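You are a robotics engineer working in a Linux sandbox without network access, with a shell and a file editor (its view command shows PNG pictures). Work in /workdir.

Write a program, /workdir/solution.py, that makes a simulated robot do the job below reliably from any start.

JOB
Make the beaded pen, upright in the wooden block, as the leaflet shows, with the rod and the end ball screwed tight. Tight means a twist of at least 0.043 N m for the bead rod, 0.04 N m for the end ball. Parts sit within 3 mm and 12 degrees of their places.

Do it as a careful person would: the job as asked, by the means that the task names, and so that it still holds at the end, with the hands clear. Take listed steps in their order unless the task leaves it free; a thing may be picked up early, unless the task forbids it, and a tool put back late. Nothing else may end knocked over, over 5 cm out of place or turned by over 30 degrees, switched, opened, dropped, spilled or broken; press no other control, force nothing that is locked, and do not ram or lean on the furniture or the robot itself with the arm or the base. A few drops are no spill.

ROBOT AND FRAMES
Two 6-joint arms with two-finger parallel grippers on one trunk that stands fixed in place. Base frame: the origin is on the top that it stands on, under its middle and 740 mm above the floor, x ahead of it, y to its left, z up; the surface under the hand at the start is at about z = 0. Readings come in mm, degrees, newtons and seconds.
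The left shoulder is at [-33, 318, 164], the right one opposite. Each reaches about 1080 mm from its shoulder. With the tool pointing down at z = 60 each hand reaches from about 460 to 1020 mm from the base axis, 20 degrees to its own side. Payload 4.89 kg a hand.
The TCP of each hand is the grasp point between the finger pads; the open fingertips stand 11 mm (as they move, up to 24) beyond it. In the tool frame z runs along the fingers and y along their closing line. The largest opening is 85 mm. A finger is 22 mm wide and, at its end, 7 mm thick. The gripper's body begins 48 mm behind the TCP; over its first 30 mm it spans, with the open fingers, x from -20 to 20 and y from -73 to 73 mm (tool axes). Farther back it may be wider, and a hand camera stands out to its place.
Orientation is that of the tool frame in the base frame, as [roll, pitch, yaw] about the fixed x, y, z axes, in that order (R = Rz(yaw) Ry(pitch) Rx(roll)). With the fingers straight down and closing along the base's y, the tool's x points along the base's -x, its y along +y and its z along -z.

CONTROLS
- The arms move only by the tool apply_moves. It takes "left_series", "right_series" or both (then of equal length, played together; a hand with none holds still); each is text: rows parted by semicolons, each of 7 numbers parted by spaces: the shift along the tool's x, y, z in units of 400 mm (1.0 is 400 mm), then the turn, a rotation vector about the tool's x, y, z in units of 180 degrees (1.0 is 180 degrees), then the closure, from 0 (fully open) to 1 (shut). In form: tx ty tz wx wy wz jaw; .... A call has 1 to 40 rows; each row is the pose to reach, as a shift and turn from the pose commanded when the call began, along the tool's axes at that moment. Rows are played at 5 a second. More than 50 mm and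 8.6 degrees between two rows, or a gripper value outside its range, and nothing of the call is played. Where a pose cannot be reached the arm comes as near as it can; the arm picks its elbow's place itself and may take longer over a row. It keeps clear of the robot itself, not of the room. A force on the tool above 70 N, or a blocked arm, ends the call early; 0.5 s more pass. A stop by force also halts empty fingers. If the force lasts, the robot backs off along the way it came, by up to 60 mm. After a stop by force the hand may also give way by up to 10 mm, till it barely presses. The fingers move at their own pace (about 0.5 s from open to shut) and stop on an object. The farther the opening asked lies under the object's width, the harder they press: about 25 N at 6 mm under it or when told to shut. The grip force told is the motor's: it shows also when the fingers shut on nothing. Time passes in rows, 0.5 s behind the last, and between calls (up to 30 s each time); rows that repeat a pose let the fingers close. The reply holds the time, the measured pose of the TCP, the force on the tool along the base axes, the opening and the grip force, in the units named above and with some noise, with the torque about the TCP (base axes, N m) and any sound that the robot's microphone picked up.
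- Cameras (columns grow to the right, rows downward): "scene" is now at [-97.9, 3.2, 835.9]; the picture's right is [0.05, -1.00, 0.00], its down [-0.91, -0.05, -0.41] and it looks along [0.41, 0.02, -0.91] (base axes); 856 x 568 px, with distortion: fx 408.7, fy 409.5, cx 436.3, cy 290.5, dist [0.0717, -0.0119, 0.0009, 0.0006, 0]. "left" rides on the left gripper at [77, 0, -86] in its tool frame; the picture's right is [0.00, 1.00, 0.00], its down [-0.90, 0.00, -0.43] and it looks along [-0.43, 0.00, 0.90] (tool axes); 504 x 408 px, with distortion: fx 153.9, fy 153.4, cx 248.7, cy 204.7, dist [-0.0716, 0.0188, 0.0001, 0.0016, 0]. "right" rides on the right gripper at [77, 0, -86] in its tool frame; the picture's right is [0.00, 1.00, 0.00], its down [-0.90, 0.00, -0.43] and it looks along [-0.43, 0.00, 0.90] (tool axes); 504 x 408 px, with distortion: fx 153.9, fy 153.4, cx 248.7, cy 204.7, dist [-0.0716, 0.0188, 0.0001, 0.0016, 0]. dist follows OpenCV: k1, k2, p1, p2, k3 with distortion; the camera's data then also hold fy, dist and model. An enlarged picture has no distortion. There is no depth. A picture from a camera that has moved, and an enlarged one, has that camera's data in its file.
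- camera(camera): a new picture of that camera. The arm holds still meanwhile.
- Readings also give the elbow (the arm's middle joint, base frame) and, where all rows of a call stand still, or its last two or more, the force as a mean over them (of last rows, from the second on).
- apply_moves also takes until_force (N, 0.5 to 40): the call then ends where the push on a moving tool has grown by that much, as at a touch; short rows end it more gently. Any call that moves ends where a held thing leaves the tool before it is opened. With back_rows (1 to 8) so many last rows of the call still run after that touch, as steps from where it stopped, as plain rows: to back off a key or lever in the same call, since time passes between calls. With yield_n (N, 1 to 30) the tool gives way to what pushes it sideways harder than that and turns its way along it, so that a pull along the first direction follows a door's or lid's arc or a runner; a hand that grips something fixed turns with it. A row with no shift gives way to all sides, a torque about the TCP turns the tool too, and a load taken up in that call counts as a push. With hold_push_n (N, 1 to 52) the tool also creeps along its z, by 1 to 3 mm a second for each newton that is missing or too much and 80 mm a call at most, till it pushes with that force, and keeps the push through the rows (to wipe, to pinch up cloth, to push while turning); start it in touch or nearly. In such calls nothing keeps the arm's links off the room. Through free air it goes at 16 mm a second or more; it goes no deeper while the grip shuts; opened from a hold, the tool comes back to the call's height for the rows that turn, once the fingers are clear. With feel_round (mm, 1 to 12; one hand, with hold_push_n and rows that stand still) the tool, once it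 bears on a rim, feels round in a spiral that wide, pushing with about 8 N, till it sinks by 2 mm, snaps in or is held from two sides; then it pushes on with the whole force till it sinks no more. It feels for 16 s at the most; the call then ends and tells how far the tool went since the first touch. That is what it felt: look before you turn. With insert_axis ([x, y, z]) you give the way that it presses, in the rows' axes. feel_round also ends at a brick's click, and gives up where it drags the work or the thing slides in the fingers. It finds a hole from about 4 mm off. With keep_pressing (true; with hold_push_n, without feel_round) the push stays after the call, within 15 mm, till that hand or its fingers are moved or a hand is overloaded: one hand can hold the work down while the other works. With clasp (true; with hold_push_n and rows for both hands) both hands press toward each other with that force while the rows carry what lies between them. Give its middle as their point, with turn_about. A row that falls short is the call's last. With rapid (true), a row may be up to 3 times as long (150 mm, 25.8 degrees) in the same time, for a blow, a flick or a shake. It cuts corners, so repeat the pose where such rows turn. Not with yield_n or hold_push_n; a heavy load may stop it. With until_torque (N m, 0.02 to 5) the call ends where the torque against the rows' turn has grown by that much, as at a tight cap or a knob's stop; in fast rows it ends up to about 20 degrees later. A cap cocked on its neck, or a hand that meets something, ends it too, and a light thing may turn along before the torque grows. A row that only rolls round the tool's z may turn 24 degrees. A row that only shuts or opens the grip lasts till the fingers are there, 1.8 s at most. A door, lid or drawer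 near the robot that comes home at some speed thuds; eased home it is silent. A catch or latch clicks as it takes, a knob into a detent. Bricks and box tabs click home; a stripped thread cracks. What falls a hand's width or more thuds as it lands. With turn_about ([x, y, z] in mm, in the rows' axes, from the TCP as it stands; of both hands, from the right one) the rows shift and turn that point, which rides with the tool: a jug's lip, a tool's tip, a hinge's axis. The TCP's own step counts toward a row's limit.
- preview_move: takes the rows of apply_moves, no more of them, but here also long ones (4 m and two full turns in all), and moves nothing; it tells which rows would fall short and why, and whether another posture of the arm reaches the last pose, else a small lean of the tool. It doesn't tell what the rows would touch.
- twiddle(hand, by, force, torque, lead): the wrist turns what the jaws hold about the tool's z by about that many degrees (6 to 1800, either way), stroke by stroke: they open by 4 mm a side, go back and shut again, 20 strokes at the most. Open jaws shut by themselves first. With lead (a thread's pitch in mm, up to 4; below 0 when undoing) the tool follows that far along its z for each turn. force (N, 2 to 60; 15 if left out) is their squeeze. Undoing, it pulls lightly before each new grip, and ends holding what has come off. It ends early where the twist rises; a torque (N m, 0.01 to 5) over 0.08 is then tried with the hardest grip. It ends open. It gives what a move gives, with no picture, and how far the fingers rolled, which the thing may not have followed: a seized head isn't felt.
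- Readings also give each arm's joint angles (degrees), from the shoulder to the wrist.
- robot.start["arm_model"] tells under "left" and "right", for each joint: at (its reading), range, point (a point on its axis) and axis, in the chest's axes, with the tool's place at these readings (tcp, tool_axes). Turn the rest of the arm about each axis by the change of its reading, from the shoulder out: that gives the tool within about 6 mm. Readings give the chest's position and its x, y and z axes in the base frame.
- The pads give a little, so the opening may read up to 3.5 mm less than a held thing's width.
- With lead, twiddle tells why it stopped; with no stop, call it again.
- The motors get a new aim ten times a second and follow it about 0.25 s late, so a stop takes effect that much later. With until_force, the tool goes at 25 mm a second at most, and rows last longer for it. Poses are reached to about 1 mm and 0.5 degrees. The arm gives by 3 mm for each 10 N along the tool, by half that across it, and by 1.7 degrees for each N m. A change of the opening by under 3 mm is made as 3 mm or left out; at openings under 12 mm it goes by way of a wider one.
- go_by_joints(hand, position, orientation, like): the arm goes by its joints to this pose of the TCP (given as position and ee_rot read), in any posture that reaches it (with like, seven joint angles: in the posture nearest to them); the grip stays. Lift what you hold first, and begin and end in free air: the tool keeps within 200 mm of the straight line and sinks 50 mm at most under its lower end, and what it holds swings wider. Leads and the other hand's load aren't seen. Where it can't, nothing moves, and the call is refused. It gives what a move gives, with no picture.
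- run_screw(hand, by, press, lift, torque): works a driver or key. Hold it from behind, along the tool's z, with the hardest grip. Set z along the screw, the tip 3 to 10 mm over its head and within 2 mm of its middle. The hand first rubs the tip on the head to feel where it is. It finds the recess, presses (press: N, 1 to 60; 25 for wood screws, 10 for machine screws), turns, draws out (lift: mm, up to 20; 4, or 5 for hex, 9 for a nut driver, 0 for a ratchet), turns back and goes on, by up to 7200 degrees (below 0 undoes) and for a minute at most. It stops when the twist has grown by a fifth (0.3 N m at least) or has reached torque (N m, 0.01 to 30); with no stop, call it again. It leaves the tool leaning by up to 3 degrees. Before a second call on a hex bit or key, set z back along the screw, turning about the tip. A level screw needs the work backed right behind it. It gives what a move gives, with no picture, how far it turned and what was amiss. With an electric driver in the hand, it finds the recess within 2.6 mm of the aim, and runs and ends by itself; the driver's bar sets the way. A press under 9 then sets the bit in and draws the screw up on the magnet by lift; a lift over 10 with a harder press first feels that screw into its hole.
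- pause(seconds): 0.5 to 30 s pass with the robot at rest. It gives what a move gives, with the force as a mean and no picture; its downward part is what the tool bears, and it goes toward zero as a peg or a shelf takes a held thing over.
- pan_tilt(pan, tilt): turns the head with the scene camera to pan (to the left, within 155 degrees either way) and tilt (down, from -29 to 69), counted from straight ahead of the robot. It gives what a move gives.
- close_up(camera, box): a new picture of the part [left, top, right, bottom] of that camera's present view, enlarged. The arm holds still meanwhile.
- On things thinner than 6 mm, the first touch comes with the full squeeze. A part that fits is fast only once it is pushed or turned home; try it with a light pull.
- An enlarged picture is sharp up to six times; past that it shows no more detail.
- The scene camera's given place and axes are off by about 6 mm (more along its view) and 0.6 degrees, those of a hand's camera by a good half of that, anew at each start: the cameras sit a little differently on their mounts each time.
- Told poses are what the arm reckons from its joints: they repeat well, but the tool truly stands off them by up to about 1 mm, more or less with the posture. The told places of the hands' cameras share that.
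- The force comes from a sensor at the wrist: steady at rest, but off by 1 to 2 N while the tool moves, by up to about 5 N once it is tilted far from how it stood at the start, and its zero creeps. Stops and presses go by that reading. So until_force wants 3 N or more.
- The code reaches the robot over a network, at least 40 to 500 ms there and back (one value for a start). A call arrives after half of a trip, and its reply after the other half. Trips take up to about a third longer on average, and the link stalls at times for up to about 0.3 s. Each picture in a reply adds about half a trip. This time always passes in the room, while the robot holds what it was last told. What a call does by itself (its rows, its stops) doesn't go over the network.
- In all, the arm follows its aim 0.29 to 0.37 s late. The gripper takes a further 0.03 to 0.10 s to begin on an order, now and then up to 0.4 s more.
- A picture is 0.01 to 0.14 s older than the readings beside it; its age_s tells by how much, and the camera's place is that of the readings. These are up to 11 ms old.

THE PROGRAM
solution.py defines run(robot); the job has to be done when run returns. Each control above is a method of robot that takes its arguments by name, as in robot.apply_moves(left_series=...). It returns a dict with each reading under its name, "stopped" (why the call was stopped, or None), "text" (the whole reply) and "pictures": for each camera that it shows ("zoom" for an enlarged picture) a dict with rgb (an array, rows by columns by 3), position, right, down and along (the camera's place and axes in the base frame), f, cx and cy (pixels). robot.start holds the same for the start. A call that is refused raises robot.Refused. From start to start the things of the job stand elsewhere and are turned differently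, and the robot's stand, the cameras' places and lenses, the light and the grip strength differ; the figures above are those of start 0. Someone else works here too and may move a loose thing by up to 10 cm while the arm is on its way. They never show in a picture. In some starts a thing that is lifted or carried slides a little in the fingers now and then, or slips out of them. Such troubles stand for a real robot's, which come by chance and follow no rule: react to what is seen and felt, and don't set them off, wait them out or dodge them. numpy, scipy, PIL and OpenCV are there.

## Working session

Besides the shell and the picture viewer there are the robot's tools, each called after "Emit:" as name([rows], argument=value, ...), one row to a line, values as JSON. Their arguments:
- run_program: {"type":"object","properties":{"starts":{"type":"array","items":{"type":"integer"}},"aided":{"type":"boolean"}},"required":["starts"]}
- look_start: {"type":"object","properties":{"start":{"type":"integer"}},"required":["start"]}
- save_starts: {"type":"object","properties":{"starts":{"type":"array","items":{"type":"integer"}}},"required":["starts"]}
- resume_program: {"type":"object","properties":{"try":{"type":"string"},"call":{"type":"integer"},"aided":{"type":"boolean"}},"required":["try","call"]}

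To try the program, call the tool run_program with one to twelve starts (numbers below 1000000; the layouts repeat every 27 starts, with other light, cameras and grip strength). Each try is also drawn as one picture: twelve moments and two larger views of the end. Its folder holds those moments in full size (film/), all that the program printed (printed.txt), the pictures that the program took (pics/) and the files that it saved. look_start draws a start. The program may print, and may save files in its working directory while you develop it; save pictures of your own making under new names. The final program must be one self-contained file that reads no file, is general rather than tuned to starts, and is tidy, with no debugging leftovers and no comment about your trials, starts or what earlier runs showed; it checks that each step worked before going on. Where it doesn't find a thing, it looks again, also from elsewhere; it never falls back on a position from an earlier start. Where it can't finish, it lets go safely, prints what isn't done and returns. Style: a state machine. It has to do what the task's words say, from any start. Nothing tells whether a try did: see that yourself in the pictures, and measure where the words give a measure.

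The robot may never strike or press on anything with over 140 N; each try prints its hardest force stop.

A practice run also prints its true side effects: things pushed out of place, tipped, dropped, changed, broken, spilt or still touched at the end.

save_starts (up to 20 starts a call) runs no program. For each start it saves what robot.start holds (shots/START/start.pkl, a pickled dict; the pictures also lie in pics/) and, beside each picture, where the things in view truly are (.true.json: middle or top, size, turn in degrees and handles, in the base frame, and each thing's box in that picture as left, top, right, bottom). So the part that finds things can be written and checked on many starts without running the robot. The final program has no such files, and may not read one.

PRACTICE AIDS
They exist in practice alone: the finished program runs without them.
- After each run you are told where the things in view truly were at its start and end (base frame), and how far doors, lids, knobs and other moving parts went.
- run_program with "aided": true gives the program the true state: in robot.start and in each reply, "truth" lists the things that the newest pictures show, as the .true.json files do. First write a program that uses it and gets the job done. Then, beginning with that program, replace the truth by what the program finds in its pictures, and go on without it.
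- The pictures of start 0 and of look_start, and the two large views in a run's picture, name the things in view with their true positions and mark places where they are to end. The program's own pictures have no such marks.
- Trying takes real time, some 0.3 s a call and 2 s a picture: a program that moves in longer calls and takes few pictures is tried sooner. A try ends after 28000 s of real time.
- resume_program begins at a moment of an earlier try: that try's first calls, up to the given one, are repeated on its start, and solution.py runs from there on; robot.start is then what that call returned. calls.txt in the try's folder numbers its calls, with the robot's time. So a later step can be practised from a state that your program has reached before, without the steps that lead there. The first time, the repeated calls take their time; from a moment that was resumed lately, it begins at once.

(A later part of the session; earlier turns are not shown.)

Emit:
run_program(starts=[9,4,6,7,0,13,3,1], aided=true)

```text
start 9: the program crashed; ended at 240 s after 130 calls; force stops 0; side effects: bp rod is still touched; picture: runs/034_start9/film.png
truly, at the start (base frame, mm): wooden pen block middle [166.0, -103.0, 23.0], turned -75.0 degrees; short pen barrel middle [267.0, 143.0, 54.0], turned -94.0 degrees; brass ink cartridge middle [263.0, 74.0, 57.0], turned -94.0 degrees; pink bead middle [238.0, -233.0, 31.0], turned -79.0 degrees; gold spacer middle [311.0, -325.0, 28.0], turned -79.0 degrees; white bead middle [193.0, -294.0, 32.0], turned -79.0 degrees; big teal bead middle [247.0, -284.0, 34.0], turned -79.0 degrees; yellow bead middle [292.0, -223.0, 32.0], turned -79.0 degrees; gold spacer middle [184.0, -243.0, 28.0], turned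 -79.0 degrees; pink bead middle [257.0, -335.0, 31.0], turned -79.0 degrees; bead rod middle [182.0, 149.0, 66.0], turned -94.0 degrees; end ball middle [177.0, 80.0, 32.0], turned -94.0 degrees; beaded pen leaflet middle [475.0, -112.0, 133.0], turned -92.0 degrees; mica tub middle [565.0, -720.0, 35.0], turned -75.0 degrees; pen parts board middle [225.0, 111.0, 24.0], turned -94.0 degrees; black bead middle [301.0, -274.0, 31.0], turned -79.0 degrees
truly, at the end (base frame, mm): wooden pen block middle [166.0, -103.0, 23.0], turned -75.0 degrees; short pen barrel middle [169.0, -102.0, 72.0], turned -162.0 degrees; pink bead middle [238.0, -233.0, 31.0], turned -79.0 degrees; gold spacer middle [311.0, -325.0, 28.0], turned -79.0 degrees; white bead middle [193.0, -294.0, 32.0], turned -79.0 degrees; big teal bead middle [247.0, -284.0, 34.0], turned -79.0 degrees; yellow bead middle [292.0, -223.0, 32.0], turned -79.0 degrees; gold spacer middle [184.0, -243.0, 28.0], turned -79.0 degrees; pink bead middle [257.0, -335.0, 31.0], turned -79.0 degrees; bead rod middle [175.0, -101.0, 152.0], turned -172.0 degrees; end ball middle [177.0, 79.0, 32.0], turned -94.0 degrees; black bead middle [301.0, -274.0, 31.0], turned -79.0 degrees; bead board middle [247.0, -284.0, 16.0], turned -79.0 degrees; pen parts board middle [224.0, 111.0, 24.0], turned -94.0 degrees; red bead middle [203.0, -345.0, 32.0], turned -79.0 degrees; beaded pen leaflet middle [475.0, -112.0, 133.0], turned -92.0 degrees
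barrel: in place
cartridge: in place
Traceback (most recent call last):
  File "solution.py", line 1257, in run
    try: _run(_Spy(robot))
         ~~~~^^^^^^^^^^^^^
  File "solution.py", line 1181, in run
    sweep(job,barrel_top,BARREL_TOP,124,114,95); until(job,state,'screw_rod'); return
    ~~~~~^^^^^^^^^^^^^^^^^^^^^^^^^^^^^^^^^^^^^^
  File "solution.py", line 1161, in sweep
    target=job.pinpoint(shape,mouth,'x',-80); load.gauge(hand); yaw=hand.yaw
  File "solution.py", line 772, in pinpoint
    raise Trouble(f"the {what} is not where it should be")
<run_path>.Trouble: the x is not where it should be

start 4: the program crashed; ended at 234 s after 131 calls; force stops 0; side effects: bp rod is still touched; picture: runs/034_start4/film.png
truly, at the start (base frame, mm): wooden pen block middle [281.0, 18.0, 23.0], turned -97.0 degrees; short pen barrel middle [399.0, 283.0, 54.0], turned -97.0 degrees; brass ink cartridge middle [391.0, 214.0, 57.0], turned -97.0 degrees; pink bead middle [380.0, -88.0, 31.0], turned -90.0 degrees; gold spacer middle [436.0, -191.0, 28.0], turned -90.0 degrees; white bead middle [325.0, -140.0, 32.0], turned -90.0 degrees; big teal bead middle [380.0, -140.0, 34.0], turned -90.0 degrees; yellow bead middle [435.0, -87.0, 32.0], turned -90.0 degrees; gold spacer middle [325.0, -88.0, 28.0], turned -90.0 degrees; pink bead middle [381.0, -192.0, 31.0], turned -90.0 degrees; bead rod middle [314.0, 294.0, 66.0], turned -97.0 degrees; end ball middle [306.0, 224.0, 32.0], turned -97.0 degrees; beaded pen leaflet middle [617.0, 88.0, 133.0], turned -91.0 degrees; mica tub middle [665.0, -570.0, 35.0], turned -74.0 degrees; pen parts board middle [355.0, 253.0, 24.0], turned -97.0 degrees; black bead middle [435.0, -139.0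, 31.0], turned -90.0 degrees
truly, at the end (base frame, mm): wooden pen block middle [281.0, 17.0, 23.0], turned -97.0 degrees; short pen barrel middle [285.0, 17.0, 73.0], turned -145.0 degrees; brass ink cartridge middle [286.0, 17.0, 78.0], turned -131.0 degrees; pink bead middle [380.0, -88.0, 31.0], turned -90.0 degrees; gold spacer middle [436.0, -191.0, 28.0], turned -90.0 degrees; white bead middle [325.0, -140.0, 32.0], turned -90.0 degrees; big teal bead middle [380.0, -140.0, 34.0], turned -90.0 degrees; yellow bead middle [435.0, -87.0, 32.0], turned -90.0 degrees; gold spacer middle [325.0, -88.0, 28.0], turned -90.0 degrees; pink bead middle [381.0, -192.0, 31.0], turned -90.0 degrees; bead rod middle [291.0, 18.0, 153.0], turned -152.0 degrees; end ball middle [306.0, 224.0, 32.0], turned -97.0 degrees; bead board middle [380.0, -140.0, 16.0], turned -90.0 degrees; red bead middle [326.0, -192.0, 32.0], turned -90.0 degrees; black bead middle [435.0, -139.0, 31.0], turned -90.0 degrees; pen parts board middle [355.0, 253.0, 24.0], turned -97.0 degrees
barrel: in place
cartridge: in place
Traceback (most recent call last):
  File "solution.py", line 1257, in run
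    try: _run(_Spy(robot))
         ~~~~^^^^^^^^^^^^^
  File "solution.py", line 1181, in run
    sweep(job,barrel_top,BARREL_TOP,124,114,95); until(job,state,'screw_rod'); return
    ~~~~~^^^^^^^^^^^^^^^^^^^^^^^^^^^^^^^^^^^^^^
  File "solution.py", line 1161, in sweep
    target=job.pinpoint(shape,mouth,'x',-80); load.gauge(hand); yaw=hand.yaw
  File "solution.py", line 772, in pinpoint
    raise Trouble(f"the {what} is not where it should be")
<run_path>.Trouble: the x is not where it should be

start 6: the program ran to its end; ended at 758 s after 455 calls; force stops 0; side effects: none; picture: runs/034_start6/film.png
truly, at the start (base frame, mm): wooden pen block middle [227.0, -49.0, 23.0], turned -68.0 degrees; short pen barrel middle [311.0, 177.0, 54.0], turned -91.0 degrees; brass ink cartridge middle [310.0, 108.0, 57.0], turned -91.0 degrees; pink bead middle [298.0, -193.0, 31.0], turned -86.0 degrees; gold spacer middle [360.0, -292.0, 28.0], turned -86.0 degrees; white bead middle [247.0, -249.0, 32.0], turned -86.0 degrees; big teal bead middle [302.0, -244.0, 34.0], turned -86.0 degrees; yellow bead middle [352.0, -188.0, 32.0], turned -86.0 degrees; gold spacer middle [243.0, -197.0, 28.0], turned -86.0 degrees; pink bead middle [306.0, -296.0, 31.0], turned -86.0 degrees; bead rod middle [226.0, 179.0, 66.0], turned -91.0 degrees; end ball middle [224.0, 109.0, 32.0], turned -91.0 degrees; beaded pen leaflet middle [542.0, -53.0, 133.0], turned -84.0 degrees; mica tub middle [615.0, -670.0, 35.0], turned -74.0 degrees; black bead middle [356.0, -240.0, 31.0], turned -86.0 degrees; red bead middle [251.0, -300.0, 32.0], turned -86.0 degrees
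truly, at the end (base frame, mm): wooden pen block middle [227.0, -49.0, 23.0], turned -68.0 degrees; short pen barrel middle [227.0, -49.0, 46.0], turned -141.0 degrees; pink bead middle [227.0, -49.0, 100.0], turned -128.0 degrees; gold spacer middle [360.0, -292.0, 28.0], turned -86.0 degrees; white bead middle [247.0, -249.0, 32.0], turned -86.0 degrees; big teal bead middle [302.0, -244.0, 34.0], turned -86.0 degrees; yellow bead middle [352.0, -188.0, 32.0], turned -86.0 degrees; gold spacer middle [227.0, -49.0, 108.0], turned -121.0 degrees; pink bead middle [306.0, -296.0, 31.0], turned -86.0 degrees; bead rod middle [227.0, -49.0, 124.0], turned -120.0 degrees; end ball middle [226.0, 108.0, 32.0], turned -91.0 degrees; pen parts board middle [272.0, 142.0, 24.0], turned -91.0 degrees; bead board middle [302.0, -244.0, 16.0], turned -86.0 degrees; black bead middle [356.0, -240.0, 31.0], turned -86.0 degrees; red bead middle [251.0, -300.0, 32.0], turned -86.0 degrees; beaded pen leaflet middle [542.0, -53.0, 133.0], turned -84.0 degrees
barrel: in place
cartridge: in place
bead rod: in place
pink bead: in place
gold spacer: in place

start 7: the program crashed; ended at 541 s after 285 calls; force stops 0; side effects: bp pink is still touched; picture: runs/034_start7/film.png
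truly, at the start (base frame, mm): wooden pen block middle [265.0, 52.0, 23.0], turned -112.0 degrees; short pen barrel middle [346.0, 290.0, 54.0], turned -68.0 degrees; brass ink cartridge middle [373.0, 227.0, 57.0], turned -68.0 degrees; pink bead middle [315.0, -91.0, 31.0], turned -82.0 degrees; gold spacer middle [384.0, -186.0, 28.0], turned -82.0 degrees; white bead middle [268.0, -150.0, 32.0], turned -82.0 degrees; big teal bead middle [322.0, -142.0, 34.0], turned -82.0 degrees; yellow bead middle [370.0, -83.0, 32.0], turned -82.0 degrees; gold spacer middle [261.0, -98.0, 28.0], turned -82.0 degrees; pink bead middle [330.0, -194.0, 31.0], turned -82.0 degrees; bead rod middle [267.0, 258.0, 66.0], turned -68.0 degrees; end ball middle [294.0, 194.0, 32.0], turned -68.0 degrees; beaded pen leaflet middle [578.0, -28.0, 133.0], turned -86.0 degrees; black bead middle [377.0, -134.0, 31.0], turned -82.0 degrees; red bead middle [275.0, -201.0, 32.0], turned -82.0 degrees; pen parts board middle [322.0, 243.0, 24.0], turned -68.0 degrees
truly, at the end (base frame, mm): wooden pen block middle [264.0, 53.0, 23.0], turned -112.0 degrees; short pen barrel middle [264.0, 53.0, 46.0], turned -112.0 degrees; pink bead middle [264.0, 54.0, 195.0], turned -119.0 degrees; gold spacer middle [384.0, -186.0, 28.0], turned -82.0 degrees; white bead middle [268.0, -149.0, 32.0], turned -82.0 degrees; big teal bead middle [323.0, -142.0, 34.0], turned -82.0 degrees; yellow bead middle [370.0, -83.0, 32.0], turned -82.0 degrees; gold spacer middle [261.0, -98.0, 28.0], turned -82.0 degrees; pink bead middle [330.0, -193.0, 31.0], turned -82.0 degrees; bead rod middle [264.0, 53.0, 124.0], turned -101.0 degrees; end ball middle [293.0, 194.0, 32.0], turned -68.0 degrees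; black bead middle [377.0, -134.0, 31.0], turned -82.0 degrees; pen parts board middle [321.0, 244.0, 24.0], turned -68.0 degrees; bead board middle [323.0, -142.0, 16.0], turned -82.0 degrees; red bead middle [275.0, -201.0, 32.0], turned -82.0 degrees; beaded pen leaflet middle [578.0, -28.0, 133.0], turned -86.0 degrees
barrel: in place
cartridge: in place
bead rod: in place
Traceback (most recent call last):
  File "solution.py", line 1257, in run
    try: _run(_Spy(robot))
         ~~~~^^^^^^^^^^^^^
  File "solution.py", line 1186, in run
    sweep(job,rod_tip(60),ROD_TOP,on+17,on+3,on-job.part.height-2,offs=OFFS[:1]+OFFS[5:]+[(-2.2,0),(0,-2.2)]); state=until(job,state,'locate')
    ~~~~~^^^^^^^^^^^^^^^^^^^^^^^^^^^^^^^^^^^^^^^^^^^^^^^^^^^^^^^^^^^^^^^^^^^^^^^^^^^^^^^^^^^^^^^^^^^^^^^^^^^^
  File "solution.py", line 1161, in sweep
    target=job.pinpoint(shape,mouth,'x',-80); load.gauge(hand); yaw=hand.yaw
                                              ~~~~~~~~~~^^^^^^
  File "solution.py", line 611, in gauge
    eye, sight = self.sight_line(hand, shape, point)
                 ~~~~~~~~~~~~~~~^^^^^^^^^^^^^^^^^^^^
  File "solution.py", line 604, in sight_line
    raise Trouble(f"the {self.part.name} does not show in the fingers")
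<run_path>.Trouble: the pink bead does not show in the fingers

start 0: the program ran to its end; ended at 885 s after 407 calls; force stops 0; side effects: bp barrel is still touched; bp ball is still touched; picture: runs/034_start0/film.png
truly, at the start (base frame, mm): wooden pen block middle [232.0, -26.0, 23.0], turned -94.0 degrees; short pen barrel middle [322.0, 233.0, 54.0], turned -91.0 degrees; brass ink cartridge middle [322.0, 163.0, 57.0], turned -91.0 degrees; pink bead middle [244.0, -161.0, 31.0], turned -72.0 degrees; gold spacer middle [328.0, -244.0, 28.0], turned -72.0 degrees; white bead middle [208.0, -228.0, 32.0], turned -72.0 degrees; big teal bead middle [260.0, -211.0, 34.0], turned -72.0 degrees; yellow bead middle [297.0, -145.0, 32.0], turned -72.0 degrees; gold spacer middle [192.0, -178.0, 28.0], turned -72.0 degrees; pink bead middle [276.0, -260.0, 31.0], turned -72.0 degrees; bead rod middle [237.0, 234.0, 66.0], turned -91.0 degrees; end ball middle [237.0, 164.0, 32.0], turned -91.0 degrees; beaded pen leaflet middle [557.0, -8.0, 133.0], turned -92.0 degrees; black bead middle [313.0, -194.0, 31.0], turned -72.0 degrees; mica tub middle [615.0, -620.0, 35.0], turned -74.0 degrees; bead board middle [260.0, -211.0, 16.0], turned -72.0 degrees
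truly, at the end (base frame, mm): wooden pen block middle [232.0, -26.0, 23.0], turned -94.0 degrees; short pen barrel middle [232.0, -26.0, 46.0], turned -147.0 degrees; brass ink cartridge middle [232.0, -26.0, 51.0], turned -147.0 degrees; pink bead middle [244.0, -161.0, 31.0], turned -72.0 degrees; gold spacer middle [328.0, -244.0, 28.0], turned -72.0 degrees; white bead middle [208.0, -228.0, 32.0], turned -72.0 degrees; big teal bead middle [260.0, -211.0, 34.0], turned -72.0 degrees; yellow bead middle [297.0, -145.0, 32.0], turned -72.0 degrees; gold spacer middle [192.0, -178.0, 28.0], turned -72.0 degrees; pink bead middle [276.0, -260.0, 31.0], turned -72.0 degrees; bead rod middle [232.0, -25.0, 124.0], turned -108.0 degrees; end ball middle [234.0, -30.0, 197.0], turned -133.0 degrees; black bead middle [313.0, -194.0, 31.0], turned -72.0 degrees; bead board middle [260.0, -211.0, 16.0], turned -72.0 degrees; pen parts board middle [282.0, 198.0, 24.0], turned -91.0 degrees; red bead middle [224.0, -277.0, 32.0], turned -72.0 degrees
barrel: in place
cartridge: in place
bead rod: in place

start 13: the program ran to its end; ended at 781 s after 406 calls; force stops 0; side effects: bp barrel is still touched; bp ball is still touched; picture: runs/034_start13/film.png
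truly, at the start (base frame, mm): wooden pen block middle [156.0, -40.0, 23.0], turned -71.0 degrees; short pen barrel middle [225.0, 186.0, 54.0], turned -83.0 degrees; brass ink cartridge middle [235.0, 117.0, 57.0], turned -83.0 degrees; pink bead middle [241.0, -148.0, 31.0], turned -90.0 degrees; gold spacer middle [296.0, -252.0, 28.0], turned -90.0 degrees; white bead middle [186.0, -200.0, 32.0], turned -90.0 degrees; big teal bead middle [241.0, -200.0, 34.0], turned -90.0 degrees; yellow bead middle [296.0, -148.0, 32.0], turned -90.0 degrees; gold spacer middle [186.0, -148.0, 28.0], turned -90.0 degrees; pink bead middle [241.0, -252.0, 31.0], turned -90.0 degrees; bead rod middle [141.0, 175.0, 66.0], turned -83.0 degrees; end ball middle [150.0, 106.0, 32.0], turned -83.0 degrees; beaded pen leaflet middle [457.0, -64.0, 133.0], turned -87.0 degrees; black bead middle [296.0, -200.0, 31.0], turned -90.0 degrees; mica tub middle [515.0, -670.0, 35.0], turned -74.0 degrees; bead board middle [241.0, -200.0, 16.0], turned -90.0 degrees
truly, at the end (base frame, mm): wooden pen block middle [155.0, -40.0, 23.0], turned -71.0 degrees; short pen barrel middle [155.0, -40.0, 46.0], turned -144.0 degrees; brass ink cartridge middle [155.0, -40.0, 51.0], turned -119.0 degrees; pink bead middle [241.0, -148.0, 31.0], turned -90.0 degrees; gold spacer middle [296.0, -252.0, 28.0], turned -90.0 degrees; white bead middle [186.0, -200.0, 32.0], turned -90.0 degrees; big teal bead middle [241.0, -200.0, 34.0], turned -90.0 degrees; yellow bead middle [296.0, -148.0, 32.0], turned -90.0 degrees; gold spacer middle [186.0, -148.0, 28.0], turned -90.0 degrees; pink bead middle [241.0, -252.0, 31.0], turned -90.0 degrees; bead rod middle [155.0, -40.0, 124.0], turned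 -119.0 degrees; end ball middle [155.0, -41.0, 196.0], turned -123.0 degrees; pen parts board middle [191.0, 146.0, 24.0], turned -83.0 degrees; bead board middle [241.0, -200.0, 16.0], turned -90.0 degrees; black bead middle [296.0, -200.0, 31.0], turned -90.0 degrees; red bead middle [186.0, -252.0, 32.0], turned -90.0 degrees
barrel: in place
cartridge: in place
bead rod: in place

start 3: the program ran to its end; ended at 776 s after 407 calls; force stops 0; side effects: bp barrel is still touched; bp ball is still touched; picture: runs/034_start3/film.png
truly, at the start (base frame, mm): wooden pen block middle [282.0, 22.0, 23.0], turned -90.0 degrees; short pen barrel middle [388.0, 286.0, 54.0], turned -104.0 degrees; brass ink cartridge middle [372.0, 218.0, 57.0], turned -104.0 degrees; pink bead middle [314.0, -93.0, 31.0], turned -94.0 degrees; gold spacer middle [362.0, -200.0, 28.0], turned -94.0 degrees; white bead middle [256.0, -141.0, 32.0], turned -94.0 degrees; big teal bead middle [311.0, -145.0, 34.0], turned -94.0 degrees; yellow bead middle [369.0, -97.0, 32.0], turned -94.0 degrees; gold spacer middle [259.0, -89.0, 28.0], turned -94.0 degrees; pink bead middle [307.0, -196.0, 31.0], turned -94.0 degrees; bead rod middle [306.0, 307.0, 66.0], turned -104.0 degrees; end ball middle [289.0, 239.0, 32.0], turned -104.0 degrees; beaded pen leaflet middle [590.0, 67.0, 133.0], turned -82.0 degrees; mica tub middle [665.0, -570.0, 35.0], turned -74.0 degrees; black bead middle [365.0, -149.0, 31.0], turned -94.0 degrees; pen parts board middle [341.0, 262.0, 24.0], turned -104.0 degrees
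truly, at the end (base frame, mm): wooden pen block middle [281.0, 22.0, 23.0], turned -90.0 degrees; short pen barrel middle [281.0, 23.0, 46.0], turned -150.0 degrees; brass ink cartridge middle [281.0, 22.0, 51.0], turned -150.0 degrees; pink bead middle [314.0, -93.0, 31.0], turned -94.0 degrees; gold spacer middle [362.0, -200.0, 28.0], turned -94.0 degrees; white bead middle [256.0, -141.0, 32.0], turned -94.0 degrees; big teal bead middle [311.0, -145.0, 34.0], turned -94.0 degrees; yellow bead middle [369.0, -97.0, 32.0], turned -94.0 degrees; gold spacer middle [259.0, -89.0, 28.0], turned -94.0 degrees; pink bead middle [307.0, -196.0, 31.0], turned -94.0 degrees; bead rod middle [280.0, 22.0, 124.0], turned -155.0 degrees; end ball middle [280.0, 24.0, 196.0], turned -172.0 degrees; bead board middle [311.0, -145.0, 16.0], turned -94.0 degrees; black bead middle [365.0, -149.0, 31.0], turned -94.0 degrees; red bead middle [252.0, -193.0, 32.0], turned -94.0 degrees; pen parts board middle [342.0, 261.0, 24.0], turned -104.0 degrees
barrel: in place
cartridge: in place
bead rod: in place

start 1: the program crashed; ended at 292 s after 165 calls; force stops 0; side effects: none; picture: runs/034_start1/film.png
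truly, at the start (base frame, mm): wooden pen block middle [194.0, 31.0, 23.0], turned -80.0 degrees; short pen barrel middle [266.0, 239.0, 54.0], turned -100.0 degrees; brass ink cartridge middle [255.0, 170.0, 57.0], turned -100.0 degrees; pink bead middle [269.0, -123.0, 31.0], turned -69.0 degrees; gold spacer middle [357.0, -201.0, 28.0], turned -69.0 degrees; white bead middle [236.0, -192.0, 32.0], turned -69.0 degrees; big teal bead middle [287.0, -172.0, 34.0], turned -69.0 degrees; yellow bead middle [320.0, -104.0, 32.0], turned -69.0 degrees; gold spacer middle [217.0, -143.0, 28.0], turned -69.0 degrees; pink bead middle [305.0, -221.0, 31.0], turned -69.0 degrees; bead rod middle [183.0, 254.0, 66.0], turned -100.0 degrees; end ball middle [170.0, 185.0, 32.0], turned -100.0 degrees; beaded pen leaflet middle [518.0, -34.0, 133.0], turned -89.0 degrees; mica tub middle [565.0, -620.0, 35.0], turned -75.0 degrees; black bead middle [338.0, -153.0, 31.0], turned -69.0 degrees
truly, at the end (base frame, mm): wooden pen block middle [194.0, 30.0, 23.0], turned -80.0 degrees; short pen barrel middle [195.0, 30.0, 46.0], turned -144.0 degrees; brass ink cartridge middle [195.0, 30.0, 51.0], turned -144.0 degrees; pink bead middle [269.0, -123.0, 31.0], turned -69.0 degrees; gold spacer middle [357.0, -201.0, 28.0], turned -69.0 degrees; white bead middle [236.0, -192.0, 32.0], turned -69.0 degrees; big teal bead middle [287.0, -172.0, 34.0], turned -69.0 degrees; yellow bead middle [320.0, -104.0, 32.0], turned -69.0 degrees; gold spacer middle [217.0, -143.0, 28.0], turned -69.0 degrees; pink bead middle [305.0, -221.0, 31.0], turned -69.0 degrees; bead rod middle [194.0, 30.0, 126.0], turned -162.0 degrees; end ball middle [170.0, 183.0, 32.0], turned -101.0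 degrees; pen parts board middle [221.0, 209.0, 24.0], turned -101.0 degrees; black bead middle [338.0, -153.0, 31.0], turned -69.0 degrees; bead board middle [287.0, -172.0, 16.0], turned -69.0 degrees; red bead middle [254.0, -240.0, 32.0], turned -69.0 degrees
barrel: in place
cartridge: in place
Traceback (most recent call last):
  File "solution.py", line 1257, in run
    try: _run(_Spy(robot))
         ~~~~^^^^^^^^^^^^^
  File "solution.py", line 1182, in run
    state=until(job,until(job,state,'screw_rod'),'locate')
  File "solution.py", line 1173, in until
    log('==',state.__name__,job.readings['time']); state=state()
                                                         ~~~~~^^
  File "solution.py", line 1041, in screw_rod
    self.hold_barrel()
    ~~~~~~~~~~~~~~~~^^
  File "solution.py", line 893, in hold_barrel
    self.lower(hand.aim + axis + across * (across @ (foot - axis)) - view.from_tool([0, 0, HOLD_REACH]))
    ~~~~~~~~~~^^^^^^^^^^^^^^^^^^^^^^^^^^^^^^^^^^^^^^^^^^^^^^^^^^^^^^^^^^^^^^^^^^^^^^^^^^^^^^^^^^^^^^^^^^
  File "solution.py", line 698, in lower
    self.hand.go(place, yaw, lean, step=5, until_force=5, rest=2)
    ~~~~~~~~~~~~^^^^^^^^^^^^^^^^^^^^^^^^^^^^^^^^^^^^^^^^^^^^^^^^^
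  File "solution.py", line 215, in go
    raise Trouble(f"the {self.name} hand did not arrive ({self.readings['stopped'] or 'it fell short'})")
<run_path>.Trouble: the left hand did not arrive (stopped in row 5 (left hand): the force on the tool changed by as much as was asked; the commanded pose now lies on the row's line, as far along as the tool got)
```

```bash
cd /workdir && ls runs | tail -12 && wc -l src/* && grep SWEEP runs/034_start*/log.txt | cut -c1-220
```

```text
033_start5
033_start6
033_start7
033_start8
034_start0
034_start1
034_start13
034_start3
034_start4
034_start6
034_start7
034_start9
   45 src/a_head.py
  207 src/b_arm.py
  173 src/c_view.py
  191 src/d_things.py
  535 src/e_job.py
 1151 total
runs/034_start0/log.txt:[234] SWEEP end ball (0, 0) True [ -0.09   0.24 174.54] [-0.3  0.1  1.1] [('bead rod', 0), ('end ball', 0)]
runs/034_start0/log.txt:[245] SWEEP end ball (0.7, 0) True [  0.36   0.16 174.67] [0.3 0.3 1.8] [('bead rod', 0), ('end ball', 0)]
runs/034_start0/log.txt:[256] SWEEP end ball (-0.7, 0) True [ -0.24   0.21 174.57] [-0.6 -0.2  1.6] [('bead rod', 0), ('end ball', 0)]
runs/034_start0/log.txt:[267] SWEEP end ball (0, 0.7) True [ -0.38   0.54 174.74] [-0.1  0.9  1. ] [('bead rod', 1), ('end ball', 1)]
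runs/034_start0/log.txt:[278] SWEEP end ball (0, -0.7) True [  0.19  -0.4  174.45] [0.2 0.2 1.6] [('bead rod', 0), ('end ball', 1)]
runs/034_start0/log.txt:[289] SWEEP end ball (1.4, 0) True [  0.19   0.52 174.46] [0.  0.2 0.8] [('bead rod', 1), ('end ball', 1)]
runs/034_start0/log.txt:[300] SWEEP end ball (-1.4, 0) True [ -0.47   0.03 174.39] [-0.7 -0.2  0.7] [('bead rod', 1), ('end ball', 1)]
runs/034_start0/log.txt:[311] SWEEP end ball (0, 1.4) True [ -0.07   0.38 174.47] [-0.2  1.   1.2] [('bead rod', 1), ('end ball', 1)]
runs/034_start0/log.txt:[322] SWEEP end ball (0, -1.4) True [  0.45  -0.62 174.37] [ 0.3 -0.6  1.3] [('bead rod', 0), ('end ball', 1)]
runs/034_start0/log.txt:[333] SWEEP end ball (2.2, 0) True [  0.3    0.43 176.15] [-0.4 -0.8  1.6] [('bead rod', 1), ('end ball', 5)]
runs/034_start0/log.txt:[344] SWEEP end ball (0, 2.2) True [ -0.21  -0.12 175.97] [-0.6 -0.1  1.7] [('bead rod', 1), ('end ball', 5)]
runs/034_start0/log.txt:[358] SWEEP end ball (0, 0) True [  0.66   0.13 174.08] [-0.4  0.2  0.7] [('bead rod', 1), ('end ball', 1)] pressed [  1.26  -0.77 173.28] [-0.3  1.5  2.7]  None
runs/034_start0/log.txt:[370] SWEEP end ball (1.4, 0) True [  0.1   -0.22 174.55] [ 0.7 -0.4  0.5] [('bead rod', 1), ('end ball', 23)] pressed [  0.2   -1.12 172.95] [1.1 0.8 2.9]  None
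runs/034_start0/log.txt:[382] SWEEP end ball (-1.4, 0) True [ -0.03  -0.66 172.69] [-0.2 -0.8  1.1] [('bead rod', 0), ('end ball', 23)] pressed [ -1.03  -0.36 172.89] [ 1.5 -0.6  4.8]  None
runs/034_start0/log.txt:[394] SWEEP end ball (0, 2.2) True [  0.17  -0.04 172.82] [-0.1  0.5  1.2] [('bead rod', 1), ('end ball', 23)] pressed [  1.17  -0.74 172.52] [-0.9  1.2  3.1]  None
runs/034_start0/log.txt:[406] SWEEP end ball (2.2, 0) True [ -0.4   -0.86 174.34] [-0.6 -0.8  1.3] [('bead rod', 1), ('end ball', 23)] pressed [  3.5   -3.26 172.54] [-0.9  2.   3.6]  None
runs/034_start13/log.txt:[233] SWEEP end ball (0, 0) True [  0.02  -0.23 173.49] [-0.4 -0.5  0.3] [('bead rod', 0), ('end ball', 1)]
runs/034_start13/log.txt:[244] SWEEP end ball (0.7, 0) True [  0.38   0.08 173.59] [ 1.1 -0.2  1.8] [('bead rod', 0), ('end ball', 1)]
runs/034_start13/log.txt:[255] SWEEP end ball (-0.7, 0) True [ -0.45  -0.58 173.68] [-0.9 -0.7  1.3] [('bead rod', 0), ('end ball', 1)]
runs/034_start13/log.txt:[266] SWEEP end ball (0, 0.7) True [  0.07  -0.09 174.52] [ 0.1 -0.2  0.5] [('bead rod', 0), ('end ball', 9)]
runs/034_start13/log.txt:[277] SWEEP end ball (0, -0.7) True [  0.62  -0.13 175.  ] [ 0.6 -1.   0.6] [('bead rod', 0), ('end ball', 8)]
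runs/034_start13/log.txt:[288] SWEEP end ball (1.4, 0) True [ -0.64   0.1  175.69] [-0.2 -0.5  1.1] [('bead rod', 0), ('end ball', 8)]
runs/034_start13/log.txt:[299] SWEEP end ball (-1.4, 0) True [ -0.1    0.42 174.92] [-0.4 -1.4  1. ] [('bead rod', 1), ('end ball', 8)]
runs/034_start13/log.txt:[310] SWEEP end ball (0, 1.4) True [ -0.04   0.45 174.78] [ 0.1  0.1 -1. ] [('bead rod', 0), ('end ball', 8)]
runs/034_start13/log.txt:[321] SWEEP end ball (0, -1.4) True [  0.8   -0.79 175.34] [ 0.5 -0.6  0.9] [('bead rod', 1), ('end ball', 7)]
runs/034_start13/log.txt:[332] SWEEP end ball (2.2, 0) True [ -0.06   0.16 175.72] [ 0.2 -0.5  2.2] [('bead rod', 1), ('end ball', 8)]
runs/034_start13/log.txt:[343] SWEEP end ball (0, 2.2) True [  0.28  -0.32 174.75] [0.  0.  1.7] [('bead rod', 1), ('end ball', 8)]
runs/034_start13/log.txt:[357] SWEEP end ball (0, 0) True [  0.21  -0.05 174.97] [0.1 0.6 0.5] [('bead rod', 2), ('end ball', 7)] pressed [  1.91   1.65 173.57] [-2.3 -2.3  6.3]  None
runs/034_start13/log.txt:[369] SWEEP end ball (1.4, 0) True [  0.45   0.07 173.87] [0.7 0.  1.5] [('bead rod', 0), ('end ball', 6)] pressed [  0.85  -0.23 173.77] [ 0.7 -0.1  5.3]  None
runs/034_start13/log.txt:[381] SWEEP end ball (-1.4, 0) True [ -0.01  -0.33 173.78] [-0.4 -0.3  1.9] [('bead rod', 1), ('end ball', 7)] pressed [  0.99  -0.83 173.38] [-1.4 -0.4  6.2]  None
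runs/034_start13/log.txt:[393] SWEEP end ball (0, 2.2) True [ -0.16   0.65 175.07] [-0.5  1.1 -0.3] [('bead rod', 1), ('end ball', 7)] pressed [ -0.56  -1.05 173.57] [0.6 2.4 5.8]  None
runs/034_start13/log.txt:[405] SWEEP end ball (2.2, 0) True [  0.07   0.13 175.72] [ 0.2 -0.1  1.5] [('bead rod', 0), ('end ball', 6)] pressed [  1.17  -0.47 173.62] [0.6 0.3 5.1]  None
runs/034_start3/log.txt:[234] SWEEP end ball (0, 0) True [ -0.01   0.26 173.61] [0.1 0.4 0.3] [('bead rod', 0), ('end ball', 6)]
runs/034_start3/log.txt:[245] SWEEP end ball (0.7, 0) True [  0.14   0.55 173.48] [-0.1  0.6  1.3] [('bead rod', 0), ('end ball', 6)]
runs/034_start3/log.txt:[256] SWEEP end ball (-0.7, 0) True [ -0.27  -0.09 173.45] [-0.8  0.5  0.9] [('bead rod', 0), ('end ball', 6)]
runs/034_start3/log.txt:[267] SWEEP end ball (0, 0.7) True [ -0.11   0.52 173.43] [-0.6 -0.3  0.3] [('bead rod', 0), ('end ball', 6)]
runs/034_start3/log.txt:[278] SWEEP end ball (0, -0.7) True [ -0.09  -0.13 173.25] [ 0.  -0.2  0.5] [('bead rod', 0), ('end ball', 6)]
runs/034_start3/log.txt:[289] SWEEP end ball (1.4, 0) True [  0.45   0.28 173.49] [-0.1  0.1  1.2] [('bead rod', 1), ('end ball', 6)]
runs/034_start3/log.txt:[300] SWEEP end ball (-1.4, 0) True [ -0.71   0.18 174.84] [-1.   0.3  0. ] [('bead rod', 0), ('end ball', 7)]
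runs/034_start3/log.txt:[311] SWEEP end ball (0, 1.4) True [  0.34   0.07 175.5 ] [-0.4  0.5  1.1] [('bead rod', 0), ('end ball', 8)]
runs/034_start3/log.txt:[322] SWEEP end ball (0, -1.4) True [ -0.09   0.08 174.83] [ 0.7 -0.8  0.2] [('bead rod', 1), ('end ball', 8)]
runs/034_start3/log.txt:[333] SWEEP end ball (2.2, 0) True [ -0.19   0.21 175.44] [-0.4  0.4  1.1] [('bead rod', 0), ('end ball', 8)]
runs/034_start3/log.txt:[344] SWEEP end ball (0, 2.2) True [  0.34  -0.98 174.  ] [ 0.  -1.   1.4] [('bead rod', 0), ('end ball', 8)]
runs/034_start3/log.txt:[358] SWEEP end ball (0, 0) True [ -0.21   0.42 174.63] [-0.3  0.8 -0.4] [('bead rod', 1), ('end ball', 7)] pressed [ -0.21  -0.28 173.73] [-0.7  1.8  5.9]  None
runs/034_start3/log.txt:[370] SWEEP end ball (1.4, 0) True [  0.66   0.33 173.47] [ 0.7 -0.5  0.8] [('bead rod', 1), ('end ball', 6)] pressed [  0.26   0.03 173.37] [1.3 0.2 7.1]  None
runs/034_start3/log.txt:[382] SWEEP end ball (-1.4, 0) True [ -0.68   0.   174.51] [-1.4  0.6  0.1] [('bead rod', 1), ('end ball', 6)] pressed [ -1.08  -0.4  173.61] [-0.7  0.5  5.6]  None
runs/034_start3/log.txt:[394] SWEEP end ball (0, 2.2) True [  0.06  -0.12 174.96] [ 0.2 -0.8  1.4] [('bead rod', 0), ('end ball', 6)] pressed [  1.76  -2.02 173.66] [-1.1  0.5  5. ]  None
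runs/034_start3/log.txt:[406] SWEEP end ball (2.2, 0) True [  0.23  -0.18 175.36] [-0.1  0.   1.1] [('bead rod', 1), ('end ball', 6)] pressed [  1.93   1.82 173.56] [-0.4 -1.2  3.9]  None
runs/034_start4/log.txt:[125] SWEEP bead rod (0, 0) True [ 0.11  0.31 96.78] [-0.5 -0.1  0.6] [('bead rod', 0)]
runs/034_start6/log.txt:[222] SWEEP pink bead (0, 0) False [  0.27   0.46 165.48] [ 0.  -0.4 -0.2] [('pink bea', 1), ('bead rod', 0)]
runs/034_start6/log.txt:[233] SWEEP pink bead (1.4, 0) False [ -0.06  -0.14 164.78] [-1.   0.8  0.5] [('pink bea', 1), ('bead rod', 0)]
runs/034_start6/log.txt:[244] SWEEP pink bead (-1.4, 0) False [ -0.15   0.13 164.94] [-0.4 -0.3  1.2] [('pink bea', 1), ('bead rod', 0)]
runs/034_start6/log.txt:[255] SWEEP pink bead (0, 1.4) True [  0.07  -0.13 177.54] [ 0.2 -1.1  1.8] [('pink bea', 1), ('bead rod', 0)]
runs/034_start6/log.txt:[266] SWEEP pink bead (0, -1.4) False [ -0.27   0.17 164.92] [ 0.3 -0.1  0.3] [('pink bea', 1), ('bead rod', 0)]
runs/034_start6/log.txt:[277] SWEEP pink bead (2.2, 0) True [  0.56  -0.09 177.57] [ 0.7 -0.2  0.7] [('pink bea', 1), ('bead rod', 0)]
runs/034_start6/log.txt:[288] SWEEP pink bead (0, 2.2) True [ -0.2    0.29 177.31] [ 0.1 -0.5  0.1] [('pink bea', 1), ('bead rod', 0)]
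runs/034_start6/log.txt:[299] SWEEP pink bead (-2.2, 0) False [ -0.07  -0.26 165.35] [-0.4 -0.6  0.6] [('pink bea', 1), ('bead rod', 1)]
runs/034_start6/log.txt:[310] SWEEP pink bead (0, -2.2) True [ -0.65   0.54 177.47] [0.7 0.1 0.1] [('pink bea', 1), ('bead rod', 0)]
runs/034_start6/log.txt:[349] SWEEP gold spacer (0, 0) False [ -0.38   0.13 168.23] [-0.3 -0.1  0.2] [('gold spa', 1), ('bead rod', 0)]
runs/034_start6/log.txt:[360] SWEEP gold spacer (1.4, 0) False [  0.13   0.41 168.34] [0.1 0.6 0.5] [('gold spa', 1), ('bead rod', 1)]
runs/034_start6/log.txt:[371] SWEEP gold spacer (-1.4, 0) False [  0.05   0.61 167.53] [ 0.  -1.1  0.5] [('gold spa', 2), ('bead rod', 0)]
runs/034_start6/log.txt:[382] SWEEP gold spacer (0, 1.4) True [ -0.44  -0.18 174.2 ] [ 0.2 -0.2  1.2] [('gold spa', 2), ('bead rod', 0)]
runs/034_start6/log.txt:[393] SWEEP gold spacer (0, -1.4) False [  0.36  -0.41 168.02] [ 0.7 -0.1 -0.3] [('gold spa', 1), ('bead rod', 0)]
runs/034_start6/log.txt:[404] SWEEP gold spacer (2.2, 0) True [ -0.44  -0.45 174.17] [-0.1  0.1  1.1] [('gold spa', 1), ('bead rod', 0)]
runs/034_start6/log.txt:[415] SWEEP gold spacer (0, 2.2) True [  0.15   0.1  174.12] [-0.5  0.3  0.8] [('gold spa', 1), ('bead rod', 0)]
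runs/034_start6/log.txt:[426] SWEEP gold spacer (-2.2, 0) True [  0.42  -0.62 174.33] [-0.6  0.   1.3] [('gold spa', 1), ('bead rod', 0)]
runs/034_start6/log.txt:[437] SWEEP gold spacer (0, -2.2) True [  0.08   0.8  174.23] [0.3 0.2 1.1] [('gold spa', 1), ('bead rod', 0)]
runs/034_start7/log.txt:[223] SWEEP pink bead (0, 0) False [ -0.12  -0.24 164.95] [ 0.1 -0.4  0.2] [('pink bea', 1), ('bead rod', 0)]
runs/034_start7/log.txt:[234] SWEEP pink bead (1.4, 0) False [ -0.27   0.15 165.08] [-0.1  0.2  0.4] [('pink bea', 1), ('bead rod', 1)]
runs/034_start7/log.txt:[245] SWEEP pink bead (-1.4, 0) False [ -0.14  -0.29 165.79] [-0.2  0.5  0.4] [('pink bea', 1), ('bead rod', 0)]
runs/034_start7/log.txt:[256] SWEEP pink bead (0, 1.4) False [ -0.26  -0.35 165.57] [-0.6 -0.1  1. ] [('pink bea', 1), ('bead rod', 0)]
runs/034_start7/log.txt:[267] SWEEP pink bead (0, -1.4) False [ -0.02   0.25 164.81] [0.4 0.1 0.6] [('pink bea', 1), ('bead rod', 0)]
runs/034_start7/log.txt:[278] SWEEP pink bead (2.2, 0) True [ -0.19   0.02 175.92] [-0.4  0.1  0.9] [('pink bea', 1), ('bead rod', 0)]
runs/034_start9/log.txt:[124] SWEEP bead rod (0, 0) True [ 0.31  0.07 97.32] [0.7 0.7 0.8] [('bead rod', 0)]
```

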